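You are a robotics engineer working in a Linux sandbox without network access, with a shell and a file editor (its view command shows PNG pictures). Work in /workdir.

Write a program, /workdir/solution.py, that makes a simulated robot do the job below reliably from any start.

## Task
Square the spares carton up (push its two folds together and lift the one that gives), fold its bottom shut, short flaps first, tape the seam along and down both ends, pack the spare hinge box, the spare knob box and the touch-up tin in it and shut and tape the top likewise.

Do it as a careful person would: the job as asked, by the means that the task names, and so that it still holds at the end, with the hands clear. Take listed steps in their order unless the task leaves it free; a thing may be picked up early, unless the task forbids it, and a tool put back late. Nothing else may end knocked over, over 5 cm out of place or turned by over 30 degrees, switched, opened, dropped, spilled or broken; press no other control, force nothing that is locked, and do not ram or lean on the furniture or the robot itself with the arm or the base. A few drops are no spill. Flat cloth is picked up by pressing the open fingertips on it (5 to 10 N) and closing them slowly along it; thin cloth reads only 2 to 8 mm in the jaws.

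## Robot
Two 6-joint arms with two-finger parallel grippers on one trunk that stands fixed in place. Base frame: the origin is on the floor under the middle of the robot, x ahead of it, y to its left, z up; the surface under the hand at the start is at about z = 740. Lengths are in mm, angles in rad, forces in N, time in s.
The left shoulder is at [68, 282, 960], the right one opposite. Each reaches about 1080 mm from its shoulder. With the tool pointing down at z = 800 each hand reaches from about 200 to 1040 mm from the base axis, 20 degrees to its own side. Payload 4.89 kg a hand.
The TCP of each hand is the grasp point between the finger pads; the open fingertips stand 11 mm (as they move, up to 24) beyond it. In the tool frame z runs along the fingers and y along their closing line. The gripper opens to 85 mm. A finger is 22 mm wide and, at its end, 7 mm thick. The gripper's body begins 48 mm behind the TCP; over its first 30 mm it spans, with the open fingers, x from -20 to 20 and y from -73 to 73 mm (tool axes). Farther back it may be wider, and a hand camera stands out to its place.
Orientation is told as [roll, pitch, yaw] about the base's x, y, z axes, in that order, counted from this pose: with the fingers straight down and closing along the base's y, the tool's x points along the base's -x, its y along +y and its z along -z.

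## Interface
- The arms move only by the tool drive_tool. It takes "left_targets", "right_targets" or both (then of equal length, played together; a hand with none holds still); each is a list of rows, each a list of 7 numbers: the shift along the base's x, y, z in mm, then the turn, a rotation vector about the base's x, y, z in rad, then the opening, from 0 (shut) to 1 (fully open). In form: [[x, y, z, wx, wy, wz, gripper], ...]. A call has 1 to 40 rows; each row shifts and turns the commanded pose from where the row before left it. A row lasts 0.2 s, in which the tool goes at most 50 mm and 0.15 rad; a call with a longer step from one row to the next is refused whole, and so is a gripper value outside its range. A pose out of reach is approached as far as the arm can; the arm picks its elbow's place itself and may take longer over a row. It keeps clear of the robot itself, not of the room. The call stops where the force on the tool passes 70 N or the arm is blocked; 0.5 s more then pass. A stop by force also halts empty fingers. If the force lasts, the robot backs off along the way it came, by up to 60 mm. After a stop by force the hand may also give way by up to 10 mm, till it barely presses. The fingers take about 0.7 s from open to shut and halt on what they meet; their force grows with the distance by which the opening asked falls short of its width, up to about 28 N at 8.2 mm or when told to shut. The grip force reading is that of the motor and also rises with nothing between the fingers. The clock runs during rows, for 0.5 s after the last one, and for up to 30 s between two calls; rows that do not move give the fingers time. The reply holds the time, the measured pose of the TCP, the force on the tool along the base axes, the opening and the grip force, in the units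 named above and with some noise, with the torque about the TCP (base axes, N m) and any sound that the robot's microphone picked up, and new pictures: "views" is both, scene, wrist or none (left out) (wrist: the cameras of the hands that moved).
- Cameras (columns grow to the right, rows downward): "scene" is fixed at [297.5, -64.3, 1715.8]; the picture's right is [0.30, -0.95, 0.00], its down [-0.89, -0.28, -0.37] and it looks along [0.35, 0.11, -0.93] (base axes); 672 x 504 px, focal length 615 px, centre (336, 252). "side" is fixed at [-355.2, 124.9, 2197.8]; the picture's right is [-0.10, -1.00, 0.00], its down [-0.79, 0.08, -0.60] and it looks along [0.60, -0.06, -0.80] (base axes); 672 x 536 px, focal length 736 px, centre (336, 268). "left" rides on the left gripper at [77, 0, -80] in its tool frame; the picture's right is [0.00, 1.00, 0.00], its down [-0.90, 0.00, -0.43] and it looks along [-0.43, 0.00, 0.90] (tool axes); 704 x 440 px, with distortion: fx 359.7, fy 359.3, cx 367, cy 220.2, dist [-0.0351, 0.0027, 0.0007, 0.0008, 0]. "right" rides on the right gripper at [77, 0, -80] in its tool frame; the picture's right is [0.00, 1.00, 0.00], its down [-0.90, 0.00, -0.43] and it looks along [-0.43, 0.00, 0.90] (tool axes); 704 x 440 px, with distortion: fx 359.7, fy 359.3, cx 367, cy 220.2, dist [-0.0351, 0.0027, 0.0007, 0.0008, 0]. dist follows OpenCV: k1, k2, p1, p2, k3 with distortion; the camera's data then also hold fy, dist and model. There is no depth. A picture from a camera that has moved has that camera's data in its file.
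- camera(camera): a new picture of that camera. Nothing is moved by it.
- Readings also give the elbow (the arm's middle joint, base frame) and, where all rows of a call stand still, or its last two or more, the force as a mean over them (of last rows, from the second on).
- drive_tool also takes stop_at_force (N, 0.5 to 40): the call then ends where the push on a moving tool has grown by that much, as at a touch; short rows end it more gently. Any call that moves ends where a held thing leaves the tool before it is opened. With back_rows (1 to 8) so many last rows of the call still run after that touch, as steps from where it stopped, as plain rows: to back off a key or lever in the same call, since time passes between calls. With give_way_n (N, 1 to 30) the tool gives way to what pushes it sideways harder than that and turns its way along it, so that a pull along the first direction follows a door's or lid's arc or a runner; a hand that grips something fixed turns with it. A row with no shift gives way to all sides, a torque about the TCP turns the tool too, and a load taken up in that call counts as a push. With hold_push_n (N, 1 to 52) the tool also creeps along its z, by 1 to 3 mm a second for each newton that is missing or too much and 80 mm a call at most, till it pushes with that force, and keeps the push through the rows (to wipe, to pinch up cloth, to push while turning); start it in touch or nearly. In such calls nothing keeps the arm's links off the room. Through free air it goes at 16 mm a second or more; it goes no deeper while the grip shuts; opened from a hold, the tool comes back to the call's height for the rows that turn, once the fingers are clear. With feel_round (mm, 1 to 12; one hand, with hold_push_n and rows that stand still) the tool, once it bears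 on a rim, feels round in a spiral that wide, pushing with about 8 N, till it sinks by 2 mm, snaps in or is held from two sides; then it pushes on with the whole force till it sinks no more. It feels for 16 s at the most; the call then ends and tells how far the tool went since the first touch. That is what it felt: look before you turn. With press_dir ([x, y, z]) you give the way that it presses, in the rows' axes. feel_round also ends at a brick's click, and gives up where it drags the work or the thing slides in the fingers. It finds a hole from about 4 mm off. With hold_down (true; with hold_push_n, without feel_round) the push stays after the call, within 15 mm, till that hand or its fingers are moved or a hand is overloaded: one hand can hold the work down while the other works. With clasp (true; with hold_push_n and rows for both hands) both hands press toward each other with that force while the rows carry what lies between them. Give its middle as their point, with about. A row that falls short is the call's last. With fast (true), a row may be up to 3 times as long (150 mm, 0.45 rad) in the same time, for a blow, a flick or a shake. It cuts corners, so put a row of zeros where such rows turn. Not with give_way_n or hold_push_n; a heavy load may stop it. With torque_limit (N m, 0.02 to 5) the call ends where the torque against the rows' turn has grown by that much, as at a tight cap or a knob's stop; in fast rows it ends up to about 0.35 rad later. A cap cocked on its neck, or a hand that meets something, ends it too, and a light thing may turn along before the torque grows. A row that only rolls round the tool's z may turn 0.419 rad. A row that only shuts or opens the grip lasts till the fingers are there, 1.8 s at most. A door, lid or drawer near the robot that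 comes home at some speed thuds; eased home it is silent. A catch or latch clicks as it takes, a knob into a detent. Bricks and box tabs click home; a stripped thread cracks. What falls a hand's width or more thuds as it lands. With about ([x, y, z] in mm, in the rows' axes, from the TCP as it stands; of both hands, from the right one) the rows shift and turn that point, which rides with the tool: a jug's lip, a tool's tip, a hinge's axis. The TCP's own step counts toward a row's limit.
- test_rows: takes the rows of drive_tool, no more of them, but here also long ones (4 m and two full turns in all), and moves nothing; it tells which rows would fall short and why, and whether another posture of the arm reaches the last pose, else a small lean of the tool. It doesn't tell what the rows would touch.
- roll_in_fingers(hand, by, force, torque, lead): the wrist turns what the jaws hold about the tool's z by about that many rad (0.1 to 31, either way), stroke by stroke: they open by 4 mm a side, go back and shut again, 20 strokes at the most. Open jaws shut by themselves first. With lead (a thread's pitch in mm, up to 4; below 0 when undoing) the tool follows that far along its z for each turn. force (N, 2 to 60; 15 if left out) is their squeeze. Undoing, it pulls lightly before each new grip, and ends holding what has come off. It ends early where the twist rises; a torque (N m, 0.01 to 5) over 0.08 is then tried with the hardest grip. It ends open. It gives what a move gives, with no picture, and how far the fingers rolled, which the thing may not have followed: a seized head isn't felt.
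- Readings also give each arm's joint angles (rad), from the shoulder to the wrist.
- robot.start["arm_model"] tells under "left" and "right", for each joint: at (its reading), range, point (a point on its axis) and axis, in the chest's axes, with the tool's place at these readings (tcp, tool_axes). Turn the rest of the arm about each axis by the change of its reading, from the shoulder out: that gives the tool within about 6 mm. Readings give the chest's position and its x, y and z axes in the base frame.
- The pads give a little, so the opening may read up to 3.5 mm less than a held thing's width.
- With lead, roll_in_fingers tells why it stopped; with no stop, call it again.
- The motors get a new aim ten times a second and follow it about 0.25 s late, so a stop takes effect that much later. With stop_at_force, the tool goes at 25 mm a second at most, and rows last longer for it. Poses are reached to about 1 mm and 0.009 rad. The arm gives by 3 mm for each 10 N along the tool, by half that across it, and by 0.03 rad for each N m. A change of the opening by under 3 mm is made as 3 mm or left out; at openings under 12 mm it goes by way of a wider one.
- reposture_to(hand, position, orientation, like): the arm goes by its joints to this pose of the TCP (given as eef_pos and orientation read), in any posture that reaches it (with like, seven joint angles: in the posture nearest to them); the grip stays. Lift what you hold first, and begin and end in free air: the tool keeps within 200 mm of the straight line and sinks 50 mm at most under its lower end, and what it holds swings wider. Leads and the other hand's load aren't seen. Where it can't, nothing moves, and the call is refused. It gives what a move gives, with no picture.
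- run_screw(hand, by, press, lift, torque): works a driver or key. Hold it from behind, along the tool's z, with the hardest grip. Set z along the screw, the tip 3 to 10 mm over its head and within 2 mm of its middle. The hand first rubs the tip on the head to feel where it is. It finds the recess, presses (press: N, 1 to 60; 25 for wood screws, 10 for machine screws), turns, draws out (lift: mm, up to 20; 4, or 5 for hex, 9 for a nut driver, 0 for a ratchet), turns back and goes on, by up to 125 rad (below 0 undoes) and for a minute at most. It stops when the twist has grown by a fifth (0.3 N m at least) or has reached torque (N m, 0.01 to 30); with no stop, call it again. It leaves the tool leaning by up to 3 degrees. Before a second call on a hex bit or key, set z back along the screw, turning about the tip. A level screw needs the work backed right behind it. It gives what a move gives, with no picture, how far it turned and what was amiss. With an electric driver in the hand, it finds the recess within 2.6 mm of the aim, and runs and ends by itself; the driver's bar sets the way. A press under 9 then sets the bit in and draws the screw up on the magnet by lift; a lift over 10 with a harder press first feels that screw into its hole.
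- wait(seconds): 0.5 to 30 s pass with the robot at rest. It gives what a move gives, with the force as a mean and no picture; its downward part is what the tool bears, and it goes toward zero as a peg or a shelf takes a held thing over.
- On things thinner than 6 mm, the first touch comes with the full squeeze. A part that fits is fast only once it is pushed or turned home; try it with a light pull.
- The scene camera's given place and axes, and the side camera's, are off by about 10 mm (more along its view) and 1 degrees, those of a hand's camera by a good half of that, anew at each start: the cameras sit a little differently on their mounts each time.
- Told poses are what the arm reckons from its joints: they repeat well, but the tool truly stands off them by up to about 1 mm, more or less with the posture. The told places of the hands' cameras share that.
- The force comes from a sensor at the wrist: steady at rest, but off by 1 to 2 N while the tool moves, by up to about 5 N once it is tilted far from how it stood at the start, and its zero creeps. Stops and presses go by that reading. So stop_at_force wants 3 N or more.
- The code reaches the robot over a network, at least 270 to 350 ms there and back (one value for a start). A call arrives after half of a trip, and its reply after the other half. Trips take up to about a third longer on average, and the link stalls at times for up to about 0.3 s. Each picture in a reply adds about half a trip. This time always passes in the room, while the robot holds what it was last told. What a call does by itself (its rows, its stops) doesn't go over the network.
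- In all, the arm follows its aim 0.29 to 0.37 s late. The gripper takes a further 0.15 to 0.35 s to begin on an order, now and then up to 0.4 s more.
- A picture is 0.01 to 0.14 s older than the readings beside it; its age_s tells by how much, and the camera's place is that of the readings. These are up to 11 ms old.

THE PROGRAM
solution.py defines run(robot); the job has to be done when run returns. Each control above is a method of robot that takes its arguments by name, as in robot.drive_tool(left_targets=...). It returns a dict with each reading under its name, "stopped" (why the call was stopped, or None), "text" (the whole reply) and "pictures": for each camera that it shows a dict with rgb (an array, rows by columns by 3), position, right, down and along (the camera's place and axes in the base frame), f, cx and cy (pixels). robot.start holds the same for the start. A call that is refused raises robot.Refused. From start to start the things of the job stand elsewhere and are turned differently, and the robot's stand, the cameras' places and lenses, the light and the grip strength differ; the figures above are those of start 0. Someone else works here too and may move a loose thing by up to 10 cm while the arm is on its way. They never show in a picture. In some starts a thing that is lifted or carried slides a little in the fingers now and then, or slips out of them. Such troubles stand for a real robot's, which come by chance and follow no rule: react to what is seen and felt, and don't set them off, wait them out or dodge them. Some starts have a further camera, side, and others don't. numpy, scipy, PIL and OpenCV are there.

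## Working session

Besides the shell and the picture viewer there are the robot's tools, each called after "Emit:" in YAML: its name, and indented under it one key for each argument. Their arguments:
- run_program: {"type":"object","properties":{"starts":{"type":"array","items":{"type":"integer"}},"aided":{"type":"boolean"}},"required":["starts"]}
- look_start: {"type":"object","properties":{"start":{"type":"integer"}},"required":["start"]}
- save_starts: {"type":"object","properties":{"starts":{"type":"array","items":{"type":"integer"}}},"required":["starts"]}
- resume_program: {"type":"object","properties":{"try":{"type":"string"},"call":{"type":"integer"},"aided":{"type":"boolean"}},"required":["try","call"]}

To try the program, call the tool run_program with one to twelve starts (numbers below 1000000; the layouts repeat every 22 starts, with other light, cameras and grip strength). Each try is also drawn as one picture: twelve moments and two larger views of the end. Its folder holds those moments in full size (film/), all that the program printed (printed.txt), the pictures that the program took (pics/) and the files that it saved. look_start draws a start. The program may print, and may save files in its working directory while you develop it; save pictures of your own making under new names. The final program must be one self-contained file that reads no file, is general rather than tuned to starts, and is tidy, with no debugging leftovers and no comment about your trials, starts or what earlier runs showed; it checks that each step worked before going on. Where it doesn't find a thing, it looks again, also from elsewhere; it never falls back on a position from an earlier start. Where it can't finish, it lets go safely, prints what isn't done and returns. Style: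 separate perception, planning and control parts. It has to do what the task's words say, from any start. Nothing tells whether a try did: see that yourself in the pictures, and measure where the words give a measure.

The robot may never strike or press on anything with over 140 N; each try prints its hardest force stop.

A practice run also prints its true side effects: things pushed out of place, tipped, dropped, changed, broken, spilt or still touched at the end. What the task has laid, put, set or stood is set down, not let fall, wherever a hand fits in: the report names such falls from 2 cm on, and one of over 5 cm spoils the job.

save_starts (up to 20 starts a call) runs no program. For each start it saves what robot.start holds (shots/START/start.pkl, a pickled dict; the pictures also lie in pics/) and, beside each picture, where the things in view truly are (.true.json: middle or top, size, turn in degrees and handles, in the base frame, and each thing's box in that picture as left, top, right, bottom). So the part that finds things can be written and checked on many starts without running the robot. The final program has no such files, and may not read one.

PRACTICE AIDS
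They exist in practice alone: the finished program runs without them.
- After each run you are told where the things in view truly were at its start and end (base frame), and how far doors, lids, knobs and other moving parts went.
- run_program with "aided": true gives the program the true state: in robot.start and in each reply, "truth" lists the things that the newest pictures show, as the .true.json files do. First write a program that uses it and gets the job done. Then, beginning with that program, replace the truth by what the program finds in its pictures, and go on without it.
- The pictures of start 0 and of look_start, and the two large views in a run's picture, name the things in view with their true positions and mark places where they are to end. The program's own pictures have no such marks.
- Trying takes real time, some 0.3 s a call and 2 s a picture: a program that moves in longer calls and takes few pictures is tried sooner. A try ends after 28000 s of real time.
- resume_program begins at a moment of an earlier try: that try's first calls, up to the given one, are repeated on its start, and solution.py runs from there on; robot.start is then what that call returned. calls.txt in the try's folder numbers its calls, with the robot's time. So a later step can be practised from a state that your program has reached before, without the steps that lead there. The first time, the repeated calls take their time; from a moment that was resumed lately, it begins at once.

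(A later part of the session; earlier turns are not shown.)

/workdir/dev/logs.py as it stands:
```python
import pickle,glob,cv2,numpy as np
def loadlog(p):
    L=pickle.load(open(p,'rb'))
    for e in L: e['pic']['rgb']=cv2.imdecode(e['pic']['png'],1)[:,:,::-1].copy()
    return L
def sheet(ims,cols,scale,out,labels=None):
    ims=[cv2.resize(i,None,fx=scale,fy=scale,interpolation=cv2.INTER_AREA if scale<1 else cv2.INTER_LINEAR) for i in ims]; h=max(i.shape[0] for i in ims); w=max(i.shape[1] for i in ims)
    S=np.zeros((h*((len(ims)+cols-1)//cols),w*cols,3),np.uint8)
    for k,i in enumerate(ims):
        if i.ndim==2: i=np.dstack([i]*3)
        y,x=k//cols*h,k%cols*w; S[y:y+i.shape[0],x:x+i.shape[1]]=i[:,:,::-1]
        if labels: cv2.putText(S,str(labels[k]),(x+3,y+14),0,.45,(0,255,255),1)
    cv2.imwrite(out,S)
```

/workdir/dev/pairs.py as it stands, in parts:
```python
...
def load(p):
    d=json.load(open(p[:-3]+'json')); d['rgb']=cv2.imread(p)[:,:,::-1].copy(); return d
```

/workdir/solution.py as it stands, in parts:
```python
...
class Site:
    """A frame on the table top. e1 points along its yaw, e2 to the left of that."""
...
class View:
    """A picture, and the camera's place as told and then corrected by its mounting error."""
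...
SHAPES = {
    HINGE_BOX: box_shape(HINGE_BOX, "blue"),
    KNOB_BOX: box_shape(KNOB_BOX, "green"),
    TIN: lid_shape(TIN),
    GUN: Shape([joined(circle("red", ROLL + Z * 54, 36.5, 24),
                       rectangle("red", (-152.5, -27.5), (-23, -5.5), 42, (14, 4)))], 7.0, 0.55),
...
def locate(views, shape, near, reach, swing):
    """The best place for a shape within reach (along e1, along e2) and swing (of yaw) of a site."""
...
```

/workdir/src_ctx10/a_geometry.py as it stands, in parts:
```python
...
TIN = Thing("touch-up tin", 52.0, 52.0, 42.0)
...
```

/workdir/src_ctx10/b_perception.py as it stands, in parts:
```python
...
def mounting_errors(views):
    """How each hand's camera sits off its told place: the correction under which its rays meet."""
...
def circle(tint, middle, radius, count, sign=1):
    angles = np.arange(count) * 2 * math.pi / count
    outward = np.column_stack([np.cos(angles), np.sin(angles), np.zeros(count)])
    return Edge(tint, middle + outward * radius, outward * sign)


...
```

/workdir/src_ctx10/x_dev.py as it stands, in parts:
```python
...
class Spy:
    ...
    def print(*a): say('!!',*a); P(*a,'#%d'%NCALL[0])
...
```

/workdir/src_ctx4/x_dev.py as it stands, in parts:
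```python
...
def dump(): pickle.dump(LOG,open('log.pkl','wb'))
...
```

```bash
cd /workdir && sed -n 2600,2831p solution.py
```

```text
                              self.arms.blocks.values())

        if self.carton_opened:
            try:
                return self.scout.observe_carton(TUBES)
            except Trouble:
                self.carton_opened, self.scout.carton_form = False, None
        for _ in range(4):
            flat = self.scout.approach(CARTON, hover)
            if flat.is_near(self.turning_site, 12, 3):
                self.carton_opened = True
                square_up(self.arms, flat)
                return self.scout.observe_carton(TUBES)
            slide_flat(self.arms, flat, self.turning_site)
            self.scout.note(CARTON, self.turning_site)
        raise Trouble("the flat carton does not slide to its place")

    def bring_carton(self, forms, goal):
        """Looks at the carton and carries it to the goal if it is not there; returns its form and site."""
        for _ in range(3):
            form, site, _ = self.scout.observe_carton(forms)
            if site.is_near(goal, 20, 4) or form in TUBES:
                return form, site
            carry_carton(self.arms, site, goal, form)
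            self.scout.places[CARTON] = goal
        raise Trouble("the carton does not stay at its place")

    def roll_carton(self, before, after):
        form, site = self.bring_carton((*before, after), self.turning_site)
        if form is not after:
            quarter_turn(self.arms, site, self.turning_site, form, after)
            self.scout.places[CARTON] = self.turning_site
            if self.scout.observe_carton((form, after))[0] is not after:
                raise Trouble("the carton did not turn with the hands")

    def fold_flaps(self, before, after):
        form, site = self.bring_carton((before, after), self.taping_site)
        if form is before:
            fold_short_flaps(self.arms, site, form.middle)
            fold_long_flaps(self.arms, site, form.middle)
            if self.scout.observe_carton((before, after))[0] is not after:
                raise Trouble("the flaps are still open")

    def pack_items(self, items):
        for item in items:
            if item not in self.scout.packed:
                _, site = self.bring_carton((UPRIGHT_OPEN,), self.taping_site)
                self.take(item)
                pack_item(self.arms, item, *packing_way(self.scout.table, site, item, self.arms.aim["left"]))
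                if not self.scout.sees_packed(item):
                    raise Trouble(f"the {item.name} is not seen at its place in the carton")
                self.held = None
                self.scout.note_packed(item)

    def take_gun(self):
        """Lifts the tape gun in the working grip."""
        def hover(site):
            grasp = gun_grasp_pose(site) if can_grasp(gun_grasp_pose(site)) else gun_drag_pose(site)
            return grasp and grasp.backed(60).moved(Z * 70).opened(GUN_OPENING)

        for _ in range(3):
            gun = self.scout.approach(GUN, hover)
            if self.gun_home is None or (self.gun_left_at and not gun.is_near(self.gun_left_at, 25, 15)):
                self.gun_home = self.gun_left_at = gun  # where it was found, or where someone else has put it
            within_reach = can_grasp(gun_grasp_pose(gun))
            grip_handle(self.arms, gun_grasp_pose(gun) if within_reach else gun_drag_pose(gun))
            self.gun_left_at = None
            if within_reach:
                self.lift(GUN, flat_pose(GUN, gun), GUN_CARRY)
                return
            self.scout.note(GUN, drag_gun(self.arms, gun))
        raise Trouble("the tape gun stays out of reach")

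    def note_gun(self, site):
        if self.gun_home and site.is_near(self.gun_home, 38, 22):
            self.gun_left_at = site

    def check_gun(self):
        if not self.scout.gun_sits_well():
            raise Slipped("the tape gun has slid in the fingers")

    def return_gun(self):
        upright, rest = not holds_gun_level(self.arms.aim["right"]), gun_rest(self.gun_home)
        if upright:
            self.arms.carry("right", self.staging[1])
        if not self.scout.gun_sits_well():
            lay_gun_down(self.arms, Site(self.scout.table.at(*GUN_SPARE_PLACE), rest.yaw))
            raise Slipped("the tape gun has to be taken anew")
        if upright:
            self.arms.travel({"right": self.staging[0]})
        put_gun(self.arms, rest)
        site = self.scout.look_closely(GUN, rest)
        if site:
            self.held = None
            self.note_gun(site)
        if not self.gun_left_at:
            raise Trouble("the tape gun does not lie at its place")

    def bare_parts(self, before, after):
        """The names of the parts of the seam that are still to be taped."""
        self.bring_carton((before, after), self.taping_site)
        form, site, views = self.scout.observe_carton((before, after))
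        if form is not after:
            return ["the flaps"]
        if bare_stretches(views, site, form.middle):  # where a gleam fades out, tape looks like card
            views = views + self.scout.end_views(site, form, 100)
        return bare_stretches(views, site, form.middle)

    def tape(self, before, after):
        if self.bare_parts(before, after):
            self.take_gun()
            _, site, _ = self.scout.observe_carton((before, after), ["left"])
            if not site.is_near(self.taping_site, 25, 5):
                raise Trouble("the carton has left its place")
            self.staging = staging_poses(self.scout.table, site, after.top)
            hold_seam(self.arms, site, after.middle)
            self.arms.carry("right", self.staging[0])
            self.check_gun()
            free = raise_gun(self.arms, self.staging[1:])
            self.check_gun()
            tape_seam(self.arms, site, after.middle, free)
            self.arms.blocks[CARTON] = carton_block(site, after)
            self.return_gun()
            bare = self.bare_parts(before, after)
            if bare:
                raise Trouble("the tape is missing on " + " and ".join(bare))
        elif not self.gun_left_at:
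            self.take_gun()
            self.return_gun()

    def set_right(self, thing, pose):
        """Notes where a lost thing lies if it can stay so; else moves it to a better place or pose."""
        scout, site = self.scout, site_under(pose)
        inside = thing in ITEMS and scout.in_carton(pose.p)
        if inside and is_packed(thing, pose, scout.places[CARTON]):
            if thing is KNOB_BOX:  # it could not lie there without the other box under it
                scout.note_packed(HINGE_BOX)
            scout.note_packed(thing)
            return
        flat = (angle_between(pose.R[:, 2], Z) < rad(8) and foot_height(thing, pose) < 6
                and not scout.over_carton(pose.p))
        blocks, boards = scout.blocks_but(thing), scout.boards_but(thing)
        if not (flat and can_take(thing, site, blocks)) and self.move_fallen(thing, pose, blocks, boards):
            return
        if flat:
            scout.note(thing, site)
            if thing is GUN:
                self.note_gun(site)
        elif inside:
            scout.note_packed(thing, site, foot_height(thing, pose))
        else:
            raise Trouble(f"the {thing.name} lies where the hand cannot take it")

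    def move_fallen(self, thing, pose, blocks, boards):
        """Lifts a fallen thing into a better pose, or else slides it to a better place; tells whether it could."""
        near = gun_rest(self.gun_home) if thing is GUN and self.gun_home else site_under(pose)
        spots = spare_spots(thing, self.scout.table, near, blocks)
        rescue = plan_rescue(thing, pose, spots, blocks, boards)
        if rescue:
            self.lift(thing, pose, grip_fallen(self.arms, thing.hand, rescue))
            put_fallen(self.arms, thing.hand, rescue.release)
            self.held, self.scout.lost[thing] = None, self.arms.released_at
            return True
        way = plan_drag(thing, pose, self.scout.table, blocks, boards)
        if way:
            drag_fallen(self.arms, thing.hand, *way)
            self.scout.lost[thing] = way[-1].p
        return bool(way)

    def recover(self):
        """Finds the lost things, and sees to it that they lie where and how the steps can take them."""
        if self.scout.lost and self.scout.carton_form:
            with contextlib.suppress(Trouble):
                self.scout.observe_carton(self.scout.carton_forms, ["left"])
        for _ in range(10):
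            if not self.scout.lost:
                return
            thing = next(iter(self.scout.lost))
            self.set_right(thing, self.scout.inspect(thing))
        raise Trouble("a fallen thing does not stay as it is put")

    def tidy_up(self, in_its_place):
        """After trouble: takes the hands out of the work and sets down what they hold, in its place or anywhere."""
        self.arms.draw_back()
        if self.arms.loads:
            if not in_its_place or self.held in self.scout.lost:
                put_anywhere(self.arms, self.held.hand)
            elif self.held is GUN:
                self.return_gun()
            else:
                self.park_held_item()
        if self.held:
            self.scout.lose(self.held, self.arms.released_at)
            self.held = None

    def attempt(self, name, step):
        """Tells whether a step got done within a few attempts."""
        attempts = ATTEMPTS
        while attempts > 0:
            try:
                self.recover()
                step()
                return True
            except (Trouble, self.arms.robot.Refused) as trouble:
                print(f"Trouble in the step '{name}': {trouble}.")
                attempts -= 0.3 if isinstance(trouble, Slipped) else 1.0  # a slip says little about the next attempt
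            for in_its_place in (True, False, False):
                try:
                    self.tidy_up(in_its_place)
                    break
                except (Trouble, self.arms.robot.Refused) as trouble:
                    print(f"Trouble in letting go: {trouble}.")
            else:
                return False
        return False

    def give_up(self):
        """Leaves the hands empty and clear, as far as that can be done."""
        with contextlib.suppress(Trouble, self.arms.robot.Refused):
            self.tidy_up(in_its_place=False)
            self.arms.rest()


def run(robot):
    job = Job(robot)
    steps = list(job.steps())
    for index, (name, step) in enumerate(steps):
        if not job.attempt(name, step):
            job.give_up()
            print("Not done: " + ", ".join(dict.fromkeys(name for name, _ in steps[index:-1] or steps[-1:])) + ".")
            return
    print("The carton is packed, shut and taped.")
```

```bash
cd /workdir && sed -n 300,402p solution.py; sed -n 478,565p solution.py
```

```text
    "red": lambda r, g, b: 9 * np.clip(_redness(r, g, b), 0.03, 0.25),
    "blue": lambda r, g, b: 11 * np.clip(_blueness(r, g, b), 0.03, 0.21),
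    "green": lambda r, g, b: 11 * np.clip(_greenness(r, g, b), 0.01, 0.19),
    "red paint": lambda r, g, b: _verdict(_redness(r, g, b) * _glare(g), 0.04, 0.18),
    "red stripe": lambda r, g, b: _verdict(_redness(r, g, b), 0.0, 0.13),
    "blue paint": lambda r, g, b: _verdict(_blueness(r, g, b), 0.04, 0.12),
    "green paint": lambda r, g, b: _verdict(_greenness(r, g, b), 0.02, 0.08),
    "tape": _tape_paint,
    "print": _print_paint,
}


@functools.lru_cache(maxsize=44)
def tint_image(view, name, blur):
    if blur:
        return _blurred(tint_image(view, name, 0), blur)
    return TINTS[name](*cv2.split(view.rgb.astype(np.float32)))


class View:
    """A picture, and the camera's place as told and then corrected by its mounting error."""

    def __init__(self, camera, picture, error=np.zeros(6)):
        self.camera, self.picture = camera, picture
        self.rgb = np.asarray(picture["rgb"])
        told = Rotation.from_matrix(np.column_stack([picture["right"], picture["down"], picture["along"]])).as_matrix()
        self.position = np.array(picture["position"], float) + told @ error[:3]
        self.R = told @ Rotation.from_rotvec(error[3:]).as_matrix()
        fx, fy = picture["f"], picture.get("fy", picture["f"])
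        self.K = np.array([[fx, 0, picture["cx"]], [0, fy, picture["cy"]], [0, 0, 1]])
        self.dist = np.array(picture.get("dist", np.zeros(5)), float)

    def tint(self, name, blur=0.7):
        """How much each pixel has of a colour; at a clear edge it steps by 1 to 2."""
        return tint_image(self, name, round(blur, 1))

    def directions(self, pixels):
        """Where these pixels look, in the camera's own axes."""
        flat = cv2.undistortPoints(np.asarray(pixels, float).reshape(-1, 1, 2), self.K, self.dist).reshape(-1, 2)
        rays = np.column_stack([flat, np.ones(len(flat))])
        return rays / np.linalg.norm(rays, axis=1, keepdims=True)

    def sees(self, points):
        return np.isfinite(self.sample(self.tint("warm"), points[None])[0])

    def sample(self, image, points):
        """The image's values at a table of points in the room; NaN outside it and where the fingers are."""
        local = (points - self.position).astype(np.float32) @ self.R.astype(np.float32)
        depth = np.maximum(local[..., 2], 1.0)
        x, y = np.clip(local[..., 0] / depth, -2, 2), np.clip(local[..., 1] / depth, -2, 2)
        (k1, k2, p1, p2, k3), r2 = self.dist.astype(np.float32), x * x + y * y
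        stretch = 1 + r2 * (k1 + r2 * (k2 + r2 * k3))
        u = self.K[0, 0] * (x * stretch + 2 * p1 * x * y + p2 * (r2 + 2 * x * x)) + self.K[0, 2]
        v = self.K[1, 1] * (y * stretch + 2 * p2 * x * y + p1 * (r2 + 2 * y * y)) + self.K[1, 2]
        if self.camera in HANDS:
            u[(y > 0.08) & (np.abs(x) > 0.29)] = -9
        return cv2.remap(image, u.astype(np.float32), v.astype(np.float32), cv2.INTER_LINEAR,
                         borderValue=(math.nan,) * 4)


def matched_rays(views):
    """Pairs of rays that see the same spot: (index of a view, its rays, index of another, its rays)."""
    sift, matcher, spots = cv2.SIFT_create(1500), cv2.BFMatcher(), []
    for view in views:
        points, looks = sift.detectAndCompute(cv2.cvtColor(view.rgb, cv2.COLOR_RGB2GRAY), None)
        spots.append((view.directions([point.pt for point in points]), looks) if len(points) > 1 else None)
    for i, j in itertools.combinations([k for k, found in enumerate(spots) if found], 2):
        good = [best for best, second in matcher.knnMatch(spots[i][1], spots[j][1], k=2)
                if best.distance < 0.8 * second.distance]
        a, b = spots[i][0][[m.queryIdx for m in good]], spots[j][0][[m.trainIdx for m in good]]
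        miss, distance = ray_miss(views[i], a, views[j], b)
        keep = (np.abs(miss) < 0.06) & (distance > 180)
        if keep.sum() >= 8:
            yield i, a[keep], j, b[keep]


def ray_miss(view_a, a, view_b, b):
    """By what angle pairs of rays miss each other, and how far from the nearer camera they come closest."""
    a, b, base = a @ view_a.R.T, b @ view_b.R.T, view_b.position - view_a.position
    normal = np.cross(a, b)
    area = (normal * normal).sum(axis=1) + 1e-9
    distances = [(np.cross(base, ray) * normal).sum(axis=1) / area for ray in (b, a)]
    return normal @ base / np.sqrt(area) / np.hypot(*distances), np.minimum(*distances)


def mounting_errors(views):
    """How each hand's camera sits off its told place: the correction under which its rays meet."""
    pairs, scale = list(matched_rays(views)), np.tile([5.0, 5.0, 5.0, 0.01, 0.01, 0.01], 2)

    def misses(values):
        errors = dict(zip(HANDS, (values * scale).reshape(2, 6)))
        fixed = [View(view.camera, view.picture, errors[view.camera]) for view in views]
        return np.concatenate([ray_miss(fixed[i], a, fixed[j], b)[0] / 0.001 for i, a, j, b in pairs] + [values * 0.5])

    values = np.zeros(12)
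    for tolerance in (8.0, 3.0, 1.0):
        values = least_squares(misses, values, loss="cauchy", f_scale=tolerance).x
    for hand in HANDS:
        if sum(len(a) for i, a, j, _ in pairs if views[i].camera == views[j].camera == hand) < 100:
            raise Trouble(f"the {hand} hand's camera sees too little to be calibrated")
    return dict(zip(HANDS, (values * scale).reshape(2, 6)))


def line(tint, a, b, outward, count):
    points = np.linspace(a, b, 2 * count + 1)[1::2]
    return Edge(tint, points, np.tile(np.asarray(outward, float), (count, 1)))


def joined(*edges):
    return Edge(edges[0].tint, np.vstack([e.points for e in edges]), np.vstack([e.outward for e in edges]))


def rectangle(tint, low, high, z, counts):
    (x0, y0), (x1, y1) = low, high
    return joined(*(line(tint, (x0, y, z), (x1, y, z), out, counts[0]) for y, out in ((y0, -Y), (y1, Y))),
                  *(line(tint, (x, y0, z), (x, y1, z), out, counts[1]) for x, out in ((x0, -X), (x1, X))))


def circle(tint, middle, radius, count, sign=1):
    angles = np.arange(count) * 2 * math.pi / count
    outward = np.column_stack([np.cos(angles), np.sin(angles), np.zeros(count)])
    return Edge(tint, middle + outward * radius, outward * sign)


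def box_shape(item, band_tint):
    """The label on a box's top: a coloured band along one side, the rest white."""
    a, b, band = item.length / 2, item.width / 2, item.width * 0.24
    return Shape([rectangle("white", (-a, -b), (a, band), item.height, (9, 7)),
                  rectangle(band_tint, (-a, band), (a, b), item.height, (9, 1))], 5.0, 0.48)


def lid_shape(item):
    """A tin's rim, and the dark groove round its lid."""
    top = Z * item.height
    return Shape([joined(circle("white", top, 25.5, 24), circle("white", top, 22.0, 24, -1),
                         circle("white", top, 19.0, 24))], 1.5, 0.47)


TABLE_SHAPE = Shape([joined(*(edge for along, out in ((X, -Y), (Y, -X)) for edge in (
    line("table", along * 20, along * 200, out, 16), line("table", along * 20, along * 650, out, 24),
    line("table", along * -15, along * -130, -out, 16))))], 10.0, 0.25)  # the edges must end at the corner
LEAFLET_SHAPE = Shape([joined(line("white", LEAFLET * (-1, -1, 0), LEAFLET * (1, -1, 0), -Y, 24),
                              *(line("white", LEAFLET * (side, -1, 0), LEAFLET * (side, 0, 1), X * side, 16)
                                for side in (-1, 1)))], 8.0, 0.25)
SHAPES = {
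    HINGE_BOX: box_shape(HINGE_BOX, "blue"),
    KNOB_BOX: box_shape(KNOB_BOX, "green"),
    TIN: lid_shape(TIN),
    GUN: Shape([joined(circle("red", ROLL + Z * 54, 36.5, 24),
                       rectangle("red", (-152.5, -27.5), (-23, -5.5), 42, (14, 4)))], 7.0, 0.55),
    CARTON: Shape([joined(*(edge for side in (-1, 1) for edge in (
        line("card", (-117, side * 55, 7), (-117, side * HALF_OPEN, 7), -X, 12),
        line("card", (291, side * 55, 9), (291, side * HALF_OPEN, 9), X, 12),
        line("card", (-117, side * HALF_OPEN, 5), (48, side * HALF_OPEN, 5), Y * side, 10),
        line("card", (54, side * HALF_OPEN, 14), (291, side * HALF_OPEN, 14), Y * side, 14))))], 12.0, 0.4),
}
FAINT = 0.75  # a sighting with this share of the needed score is worth a closer look
SWINGS = {HINGE_BOX: math.pi, KNOB_BOX: math.pi, TIN: 0.0, GUN: math.pi, CARTON: rad(70)}  # of the yaws to try


def pixel_size(view, edge, place):
    middle = np.array([place[0], place[1], TABLE_Z + edge.points[:, 2].mean()])
    return float(np.linalg.norm(middle - view.position)) / view.K[0, 0]


def outline_scores(sights, places, spread, gain=1.0):
    """How well pairs of a view and an edge bear out each place (x, y, yaw): 1 if all of the edges show.

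    Each edge point is judged by the tint at this distance to either side of it.
    """
    if len(places) > 4000:
        return np.concatenate([outline_scores(sights, part, spread, gain)
                               for part in np.array_split(places, len(places) // 2000)])
    x, y, yaw = places.T[:, :, None].astype(np.float32)
    c, s = np.cos(yaw), np.sin(yaw)

    def tints(view, edge, side):
        a, b, z = (edge.points + edge.outward * side * spread).T.astype(np.float32)
        points = np.stack(np.broadcast_arrays(x + c * a - s * b, y + s * a + c * b, TABLE_Z + z), axis=-1)
        blur = max(0.7, 0.35 * spread / pixel_size(view, edge, places.mean(axis=0)))
        return view.sample(view.tint(edge.tint, blur), points)

    steps = np.hstack([tints(view, edge, -1) - tints(view, edge, 1) for view, edge in sights])
    return np.nan_to_num(np.tanh(gain * steps)).mean(axis=1)


class Sighting(NamedTuple):
    site: Site
    score: float
```

```bash
cd /workdir && cat > dev/tinscore.py <<'E'
# scores of the tin's outline in logged close views
import sys,json,cv2,numpy as np,importlib.util
spec=importlib.util.spec_from_file_location('S','/workdir/solution.py'); S=importlib.util.module_from_spec(spec); spec.loader.exec_module(S)
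def view(run,name):
    p=f'/workdir/runs/{run}/pics/{name}'
    d=json.load(open(p+'.json')); d['rgb']=cv2.imread(p+'.png')[:,:,::-1].copy()
    return S.View(name.split('_')[1],d,np.zeros(6))
def aim(v):
    s=v.R[:,2]; return S.Site(v.position+s*(S.TABLE_Z+20-v.position[2])/s[2],0)
if __name__=='__main__':
    print('enough',S.SHAPES[S.TIN].enough)
    for n in '464 505 507 511 513 519 552 554 558 560 566 599 601 605 607 613 646 648 652 654'.split():
        v=view('054_start222',n+'_left'); s=S.locate([v],S.SHAPES[S.TIN],aim(v),110,0)
        print(n,np.round(s.site.origin[:2],1),round(s.score,3))
E
python3 dev/tinscore.py
```

```text
enough 0.47
464 [839.2 425.6] 0.721
505 [616.4  54. ] 0.671
507 [614.9  55.3] 0.505
511 [616.6  54.2] 0.682
513 [615.   55.2] 0.382
519 [615.   55.7] 0.515
552 [616.8  54.3] 0.704
554 [615.   55.7] 0.471
558 [616.7  54.2] 0.701
560 [614.8  55. ] 0.467
566 [615.7  55.3] 0.448
599 [616.8  54.2] 0.678
601 [615.3  55.3] 0.429
605 [616.6  54. ] 0.695
607 [614.9  55.4] 0.505
613 [615.2  55.6] 0.473
646 [616.5  54.5] 0.682
648 [614.9  55.2] 0.497
652 [616.5  54.2] 0.673
654 [615.1  54.9] 0.493
```

```bash
cd /workdir && nproc && cat > dev/tinstat.py <<'E'
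import sys,glob,json,pickle
sys.path.insert(0,'/workdir/dev')
from tinscore import *
from multiprocessing import Pool
cv2.setNumThreads(1)
def job(a):
    run,name=a; v=view(run,name); s=S.locate([v],S.SHAPES[S.TIN],aim(v),110,0)
    return run,name,s.score,s.site.origin[:2],float(np.linalg.norm(s.site.origin[:2]-aim(v).origin[:2]))
if __name__=='__main__':
    todo=[]
    for p in sorted(glob.glob('/workdir/runs/05[1-4]_*/pics/*_left.json')):
        d=json.load(open(p))
        if abs(d['position'][2]-909)<14 and d['along'][2]<-0.6: todo.append((p.split('/')[3],p.split('/')[-1][:-5]))
    print(len(todo),flush=True)
    with Pool() as P: R=P.map(job,todo)
    pickle.dump(R,open('/workdir/v/tinstat.pkl','wb'))
    h,e=np.histogram([r[2] for r in R],np.arange(0,1,.05)); print([(round(a,2),int(b)) for a,b in zip(e,h)])
    for r in R:
        if .27<r[2]<.55: print(r[0],r[1],round(r[2],2),round(r[4]))
E
time python3 dev/tinstat.py; grep -n "def is_near" -A5 solution.py; cat dev/res.py; cat dev/g1.py | head -40; cat src/x_dev.py | head -70
```

```text
2
121
[(np.float64(0.0), 0), (np.float64(0.05), 0), (np.float64(0.1), 0), (np.float64(0.15), 0), (np.float64(0.2), 2), (np.float64(0.25), 7), (np.float64(0.3), 2), (np.float64(0.35), 2), (np.float64(0.4), 7), (np.float64(0.45), 11), (np.float64(0.5), 8), (np.float64(0.55), 7), (np.float64(0.6), 7), (np.float64(0.65), 22), (np.float64(0.7), 30), (np.float64(0.75), 16), (np.float64(0.8), 0), (np.float64(0.85), 0), (np.float64(0.9), 0)]
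051_start200 053_left 0.3 46
051_start200 067_left 0.3 42
051_start200 396_left 0.33 46
051_start204 068_left 0.48 51
051_start204 081_left 0.53 47
051_start204 385_left 0.54 50
051_start209 053_left 0.47 53
052_start210 053_left 0.48 54
052_start210 067_left 0.51 53
052_start210 395_left 0.49 55
052_start214 053_left 0.47 51
052_start215 053_left 0.37 40
052_start215 066_left 0.43 40
052_start215 396_left 0.42 41
053_start190 069_left 0.51 46
053_start190 082_left 0.53 48
053_start190 420_left 0.5 48
053_start220 409_left 0.28 72
053_start220 433_left 0.27 72
054_start222 507_left 0.51 47
054_start222 513_left 0.38 46
054_start222 519_left 0.52 45
054_start222 554_left 0.47 46
054_start222 560_left 0.47 46
054_start222 566_left 0.45 46
054_start222 601_left 0.43 46
054_start222 607_left 0.51 48
054_start222 613_left 0.47 45
054_start222 648_left 0.5 47
054_start222 654_left 0.49 46
054_start225 053_left 0.4 99
054_start225 058_left 0.43 42
054_start225 072_left 0.43 42
054_start225 392_left 0.28 42
054_start227 054_left 0.28 55
184:    def is_near(self, other, distance, degrees):
185-        return self.distance(other) <= distance and abs(wrap(self.yaw - other.yaw)) <= rad(degrees)
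186-
187-
188-def flat_pose(thing, site, foot=0.0):
189-    """The pose of a thing's middle as it lies flat at a site, this high over the table."""
import sys,pickle
run,k=sys.argv[1],int(sys.argv[2]); st=pickle.load(open(f'/workdir/runs/{run}/states.pkl','rb'))[k]
print('STATE=',st,'; FIRST=',k); sys.stderr.write('resume %s call %d\n'%(run,st['n']))
PEEK=False

np.set_printoptions(precision=1,suppress=True,linewidth=200)
import pickle,time,base64,traceback
deg=math.degrees
TRUTH={}; JOB=[None]; LOG=[]; STATE=None; FIRST=0; LAST=99; OUT=[]; SAVE=True; NCALL=[0]; PEEK=False
def say(*a):
    OUT.append(' '.join(str(x) for x in a))
def note(rep):
    for t in rep.get('truth') or []: TRUTH[t['name']]=t
    return rep.get('truth') or []
def cur_site():
    return JOB[0].scout.places.get(CARTON) if JOB[0] else None
def flaps(ts):
    o=[]
    for t in sorted(ts,key=lambda t:t['name']):
        if 'now' in t and 'carton' in t['name']:
            k=''.join(w[0] for w in t['name'].replace('spares carton','').split())
            if k not in('bw','rw') and abs(t['now'])>1.5: o.append(k+'=%.0f'%t['now'])
    return ' '.join(o)
def trace(tag,arms,truth=False):
    s=cur_site(); R=s.R if s else np.eye(3); x=''
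    if truth and PEEK: x=flaps(note(arms.robot.camera(camera='scene')))
    say(' ',tag,'#%d'%NCALL[0],*[f"|{h[0]} F{arms.force(h)@R} w{arms.width(h):.1f}" for h in HANDS],x)
def note_roll(r): say('    roll',r.station.place,'%.0f'%r.station.tilt,r.offset,r.force(),'#%d'%NCALL[0],HEARD[0]); HEARD[0]=''
HEARD=['']
def trace_tape(name,d): say('    tape',name,(np.nan_to_num(d).max(axis=0)*100).astype(int) if d else None)
TN={'tape gun':'red tape gun','carton':'spares carton'}
def trace_table(s): say('table',s.site.origin[:2],'%.1f s%.2f'%(deg(s.site.yaw),s.score))
def trace_seen(tag,thing,s):
    t=TRUTH.get(TN.get(thing.name,thing.name)); x=''
    if t and s: tr=Site(t['centre'],rad(t['yaw'])); x='err %s %.1f z%.0f t%s'%(tr.local(s.site.origin)[:2],deg(wrap(s.site.yaw-tr.yaw)) if thing is not TIN else 0,t['centre'][2]-740,t['tilt'])
    if s: say(' ',tag,thing.name,s.site.origin[:2],'%.0f s%.2f'%(deg(s.site.yaw),s.score),x)
    if LOG: LOG[-1]['tag']=tag+' '+thing.name
def trace_body(tag,thing,pose,score):
    t=[t for t in LASTTRUTH if t['name']==TN.get(thing.name,thing.name)] or [TRUTH.get(TN.get(thing.name,thing.name))]; t=t[0]; tb=JOB[0].scout.table
    x='err %s truetilt %s yaw %s'%(pose.p-t['centre'],t['tilt'],t['yaw']) if t else ''
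    say(' ',tag,thing.name,'#%d'%NCALL[0],'table',tb.local(pose.p),'up',np.round(pose.R[2],2).tolist(),'yaw%.0f foot%.0f s%.2f'%(deg(site_under(pose).yaw),foot_height(thing,pose),score),x)
    if LOG: LOG[-1].update(tag=tag+' '+thing.name,pose=(pose.p,pose.R),boards=[tuple(b) for b in JOB[0].scout.boards_but(thing)])
def trace_rescue(thing,pose,flat,r):
    tb=JOB[0].scout.table
    if not r: return say('  no rescue; flat',flat)
    g=pose.inverse().then(r.way_in[-1]); rest=r.release.then(g.inverse())
    say('  rescue',thing.name,'grip',g.p,'z',np.round(g.R[:,2],2).tolist(),'lean%.0f w%.0f'%(deg(angle_between(r.way_in[-1].R[:,2],-Z)),r.width),'to',tb.local(rest.p),'up',np.round(rest.R[2],2).tolist(),'lean%.0f'%deg(angle_between(r.release.R[:,2],-Z)))
FORMS={v:k for k,v in list(globals().items()) if isinstance(v,Form)}
def trace_carton(views,forms,near,form,s):
    t=TRUTH.get('spares carton'); x=''
    if t: x='true %s y%.1f t%s '%(s.site.local(t['centre']),deg(wrap(rad(t['yaw'])-s.site.yaw,math.pi)),t['tilt'])+flaps(LASTTRUTH)
    say('  carton',FORMS.get(form,'tube%d'%form.skew),'#%d'%NCALL[0],near.local(s.site.origin)[:2],'%.1f s%.2f'%(deg(wrap(s.site.yaw-near.yaw)),s.score),x)
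    for e in LOG[-len(views):]: e.update(tag='carton',near=(near.origin,near.yaw),forms=[tuple(f) for f in forms],form=tuple(form),site=(s.site.origin,s.site.yaw))
LASTTRUTH=[]
class Spy:
    def __init__(s,robot): s.r=robot; s.start=robot.start; s.Refused=robot.Refused
    def drive_tool(s,**k):
        NCALL[0]+=1; r=s.r.drive_tool(**k)
        if r['stopped'] and 'as much as' not in r['stopped']: say('    STOP #%d'%NCALL[0],r['stopped'][:160],np.array(r['left_eef_pos']),np.array(r['right_eef_pos']),r['left_width'],r['right_width'],'t%.0f'%r['time_s'])
        h=str(r.get('heard') or ''); HEARD[0]+=h and h+' '
        if h.replace('rip','').replace('snap','').strip(', '): say('    HEARD #%d'%NCALL[0],h)
        return r
    def camera(s,camera):
        NCALL[0]+=1; r=s.r.camera(camera=camera); LASTTRUTH[:]=note(r); p=dict(r['pictures'][camera]); p['png']=cv2.imencode('.png',np.asarray(p.pop('rgb'))[:,:,::-1])[1]
        LOG.append(dict(tag='',n=NCALL[0],cam=camera,pic=p,truth=list(LASTTRUTH),error=JOB[0].scout.eyes.errors.get(camera,np.zeros(6)))); return r
def pack_site(s): return s and (s.origin[:2].tolist(),s.yaw)
def get_state(j):
    sc=j.scout; return dict(n=NCALL[0],leaf=LEAF[0],err={k:v.tolist() for k,v in sc.eyes.errors.items()},table=pack_site(sc.table),A=pack_site(j.turning_site),B=pack_site(j.taping_site),places={t.name:pack_site(s) for t,s in sc.places.items()},home=pack_site(j.gun_home),left=pack_site(j.gun_left_at),opened=j.carton_opened,packed=[t.name for t in sc.packed],form=FORMS.get(sc.carton_form),lost={t.name:p if p is None else list(p) for t,p in sc.lost.items()},g={h:j.arms.aim[h].g for h in HANDS})
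def set_state(j,d):
    sc=j.scout; U=lambda v:v and Site(*v); NCALL[0]=d['n']; sc.eyes.errors={k:np.array(v) for k,v in d['err'].items()}; sc.set_table(U(d['table'])); j.turning_site,j.taping_site=U(d['A']),U(d['B'])
    if d.get('leaf'): LEAF[0]=d['leaf']; j.arms.blocks.update(leaflet_blocks(U(d['leaf']),(6,8)))
    for t in (*ITEMS,GUN,CARTON):
        if t.name in d['places']: sc.note(t,U(d['places'][t.name]))
    if d.get('form'): sc.carton_form=globals()[d['form']]; sc.carton_forms=(sc.carton_form,); j.arms.blocks[CARTON]=carton_block(sc.places[CARTON],sc.carton_form)
real	0m14.362s
user	0m23.075s
sys	0m1.183s
```

```bash
cd /workdir && python3 - <<'E'
import pickle,sys
sys.path.insert(0,'/workdir/dev')
from tinscore import *
exec(open('/workdir/dev/logs.py').read())
R=[r for r in pickle.load(open('v/tinstat.pkl','rb')) if r[2]<.55 and not(r[0].endswith('222'))]
ims=[];lab=[]
for run,name,sc,xy,_ in R:
    v=view(run,name); im=v.rgb.copy()
    pts=np.array([[xy[0]+25.5*np.cos(a),xy[1]+25.5*np.sin(a),S.TABLE_Z+S.TIN.height] for a in np.linspace(0,6.28,12,endpoint=False)])
    uv=cv2.projectPoints((pts-v.position)@v.R,np.zeros(3),np.zeros(3),v.K,v.dist)[0].reshape(-1,2)
    for u in uv: cv2.circle(im,tuple(int(x) for x in u),2,(0,255,0),-1)
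    ims.append(im[30:330,200:540]); lab.append(f'{run[-3:]} {name[:3]} {sc:.2f}')
sheet(ims,7,0.8,'/workdir/v/tinlow.png',lab)
E
for s in 051_start200 052_start215 054_start225; do echo $s; cat runs/$s/printed.txt; ls runs/$s/pics/*.png | xargs -n1 basename | sort -n | awk -F_ '$1>48 && $1<130' | tr '\n' ' '; echo; done
```

```text
051_start200
The carton is packed, shut and taped.
049_right.png 053_left.png 067_left.png 070_left.png 083_left.png 086_left.png 099_left.png 101_left.png 111_left.png 
052_start215
The carton is packed, shut and taped.
049_right.png 053_left.png 066_left.png 070_left.png 084_left.png 086_left.png 099_left.png 102_left.png 112_left.png 
054_start225
The carton is packed, shut and taped.
049_right.png 053_left.png 056_left.png 058_left.png 072_left.png 074_left.png 088_left.png 090_left.png 104_left.png 106_left.png 116_left.png 
```

View /workdir/v/tinlow.png

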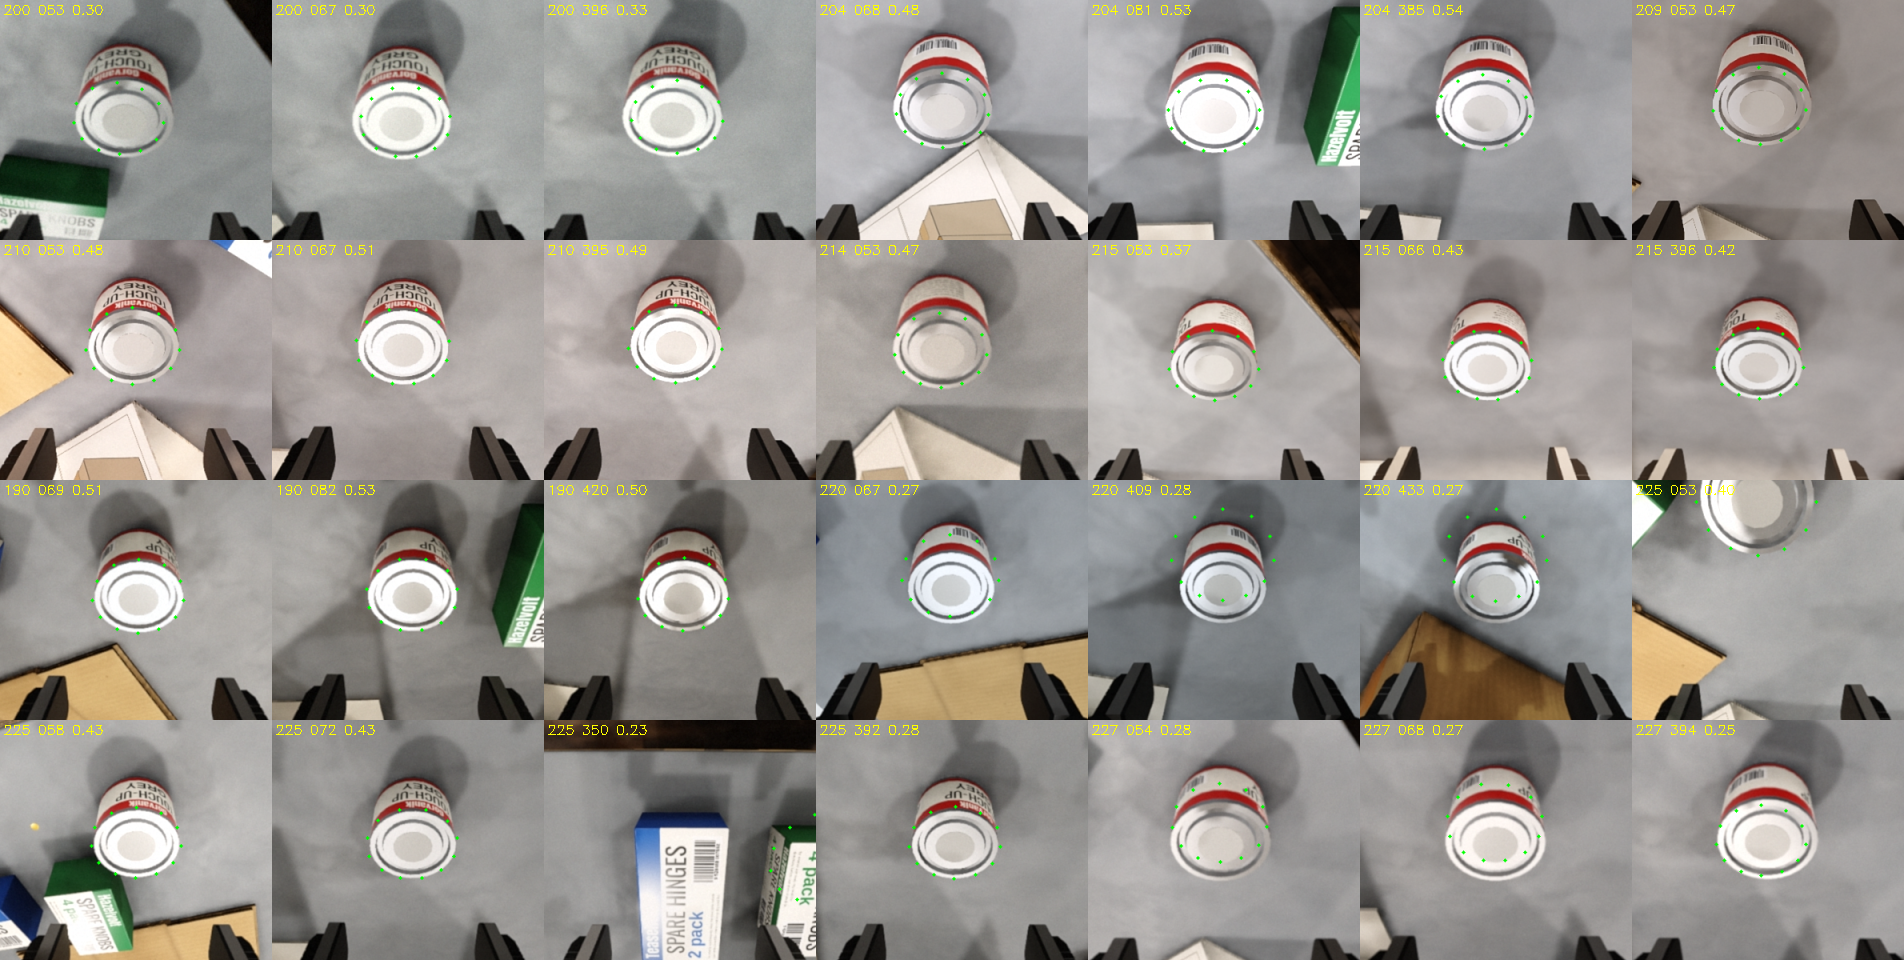

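```bash
cd /workdir && cat > dev/tinstat.py <<'E'
import sys,glob,json,pickle,os
sys.path.insert(0,'/workdir/dev')
from tinscore import *
from multiprocessing import Pool
cv2.setNumThreads(1)
def job(run):
    names=sorted([p.split('/')[-1][:-5] for p in glob.glob(f'/workdir/runs/{run}/pics/*.json')],key=lambda n:int(n.split('_')[0]))
    hands=[n for n in names if int(n.split('_')[0])>0 and n.split('_')[1] in S.HANDS]
    first=next(i for i,n in enumerate(hands) if n.endswith('right') and int(n.split('_')[0])>25)
    last=next(i for i in range(first,len(hands)) if hands[i].endswith('left'))
    err=S.mounting_errors([view(run,n) for n in hands[1:last]])
    out=[]
    for n in hands[last:]:
        if not n.endswith('left'): continue
        d=json.load(open(f'/workdir/runs/{run}/pics/{n}.json'))
        if d['position'][2]>935 or d['along'][2]>-0.6: continue
        v=view(run,n); v=S.View('left',v.picture,err['left']); s=S.locate([v],S.SHAPES[S.TIN],aim(v),110,0)
        out.append((run,n,s.score,s.site.origin[:2],float(np.linalg.norm(s.site.origin[:2]-aim(v).origin[:2])),d['position'][2],err['left']))
    return out
if __name__=='__main__':
    runs=[p.split('/')[-1] for p in sorted(glob.glob('/workdir/runs/05[1-4]_*'))]
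    with Pool() as P: R=sum(P.map(job,runs,1),[])
    pickle.dump(R,open('/workdir/v/tinstat.pkl','wb'))
    h,e=np.histogram([r[2] for r in R],np.arange(0,1,.05)); print(len(R),[(round(float(a),2),int(b)) for a,b in zip(e,h)])
    for r in R:
        if .3<r[2]<.58: print(r[0],r[1],round(r[2],2),round(r[4]),r[5],np.round(r[3],1))
E
time python3 dev/tinstat.py
```

```text
339 [(0.0, 0), (0.05, 0), (0.1, 0), (0.15, 16), (0.2, 63), (0.25, 89), (0.3, 26), (0.35, 18), (0.4, 10), (0.45, 7), (0.5, 0), (0.55, 0), (0.6, 7), (0.65, 12), (0.7, 40), (0.75, 51), (0.8, 0), (0.85, 0), (0.9, 0)]
051_start201 506_left 0.37 106 926.6 [621.2 142.1]
051_start202 083_left 0.36 88 926.3 [831.8 356.6]
051_start202 482_left 0.36 86 926.8 [831.7 356.3]
051_start203 102_left 0.31 30 927.0 [ 460.1 -106.3]
051_start204 097_left 0.35 88 925.9 [806.4 396.4]
051_start204 342_left 0.34 87 925.8 [806.5 396.6]
051_start205 130_left 0.32 103 926.2 [767.1 452.5]
051_start205 445_left 0.31 103 925.5 [766.9 452.5]
051_start205 466_left 0.31 82 926.2 [823.6 495.8]
051_start206 342_left 0.36 94 925.5 [741.6 331.7]
051_start207 104_left 0.42 98 926.0 [807.9 323.7]
051_start207 354_left 0.44 98 926.0 [807.9 323.2]
051_start207 375_left 0.36 82 926.4 [808.2 323.6]
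051_start209 131_left 0.32 91 926.4 [796.9 462.6]
051_start209 408_left 0.33 90 926.2 [796.6 462.2]
052_start210 083_left 0.36 89 925.9 [943.4 457. ]
052_start210 098_left 0.31 102 925.4 [878.2 413.7]
052_start210 351_left 0.36 87 926.5 [943.4 456.8]
052_start211 097_left 0.37 94 926.0 [808.5 395.1]
052_start211 346_left 0.33 94 926.6 [808.4 395.5]
052_start211 368_left 0.36 87 925.7 [807.7 394.8]
052_start212 113_left 0.31 83 927.5 [469.6  66.4]
052_start212 128_left 0.43 93 926.3 [805.4 398.1]
052_start212 400_left 0.43 93 926.0 [805.1 398.1]
052_start212 421_left 0.42 90 924.7 [804.  396.9]
052_start214 083_left 0.34 87 926.8 [902.3 360.4]
052_start214 383_left 0.31 78 926.3 [891.1 359.6]
052_start216 373_left 0.36 91 925.8 [777.1 296.4]
052_start217 160_left 0.35 94 926.2 [902. 427.]
052_start217 414_left 0.36 93 927.0 [902.3 426.6]
052_start219 098_left 0.31 90 926.1 [804.4 396.3]
052_start219 353_left 0.3 90 927.1 [804.9 396.2]
052_start219 397_left 0.35 93 927.0 [804.3 395. ]
053_start189 467_left 0.35 88 926.3 [806.6 397. ]
053_start189 488_left 0.36 94 926.4 [806.1 396.9]
053_start190 098_left 0.35 95 926.0 [808. 396.]
053_start190 344_left 0.36 94 926.5 [808.1 395.7]
053_start190 365_left 0.36 87 925.9 [806.7 395.9]
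053_start190 397_left 0.33 95 926.7 [808.  395.7]
053_start220 114_left 0.46 92 925.7 [739.7 466.7]
053_start220 366_left 0.46 91 925.1 [739.7 466.5]
053_start220 388_left 0.46 90 925.6 [738.5 466.6]
054_start222 507_left 0.43 46 909.1 [615.4  57.4]
054_start222 513_left 0.31 45 909.6 [614.5  57.8]
054_start222 519_left 0.42 44 910.8 [615.5  58. ]
054_start222 554_left 0.48 46 909.8 [615.2  58.2]
054_start222 560_left 0.46 45 910.1 [615.2  57.2]
054_start222 601_left 0.42 45 909.9 [615.3  57.3]
054_start222 607_left 0.44 47 911.3 [615.3  57.8]
054_start222 613_left 0.32 45 910.0 [614.8  59.1]
054_start222 648_left 0.46 46 909.6 [615.5  57.6]
054_start222 654_left 0.47 46 910.3 [615.3  57.3]
054_start225 053_left 0.4 103 907.6 [553.1  92.8]
054_start226 097_left 0.34 90 925.9 [807.1 398.4]
054_start226 365_left 0.33 89 925.8 [806.7 398.8]
054_start226 386_left 0.34 94 926.3 [806.  397.1]
054_start228 371_left 0.42 93 926.3 [738.5 336.4]
054_start229 098_left 0.35 91 926.5 [802.5 329.5]
054_start229 354_left 0.35 90 926.0 [802.7 329.7]
054_start229 375_left 0.37 93 926.7 [800.9 328.1]
054_start230 340_left 0.31 69 925.5 [816.5 420.8]
real	3m50.683s
user	7m15.855s
sys	0m12.488s
```

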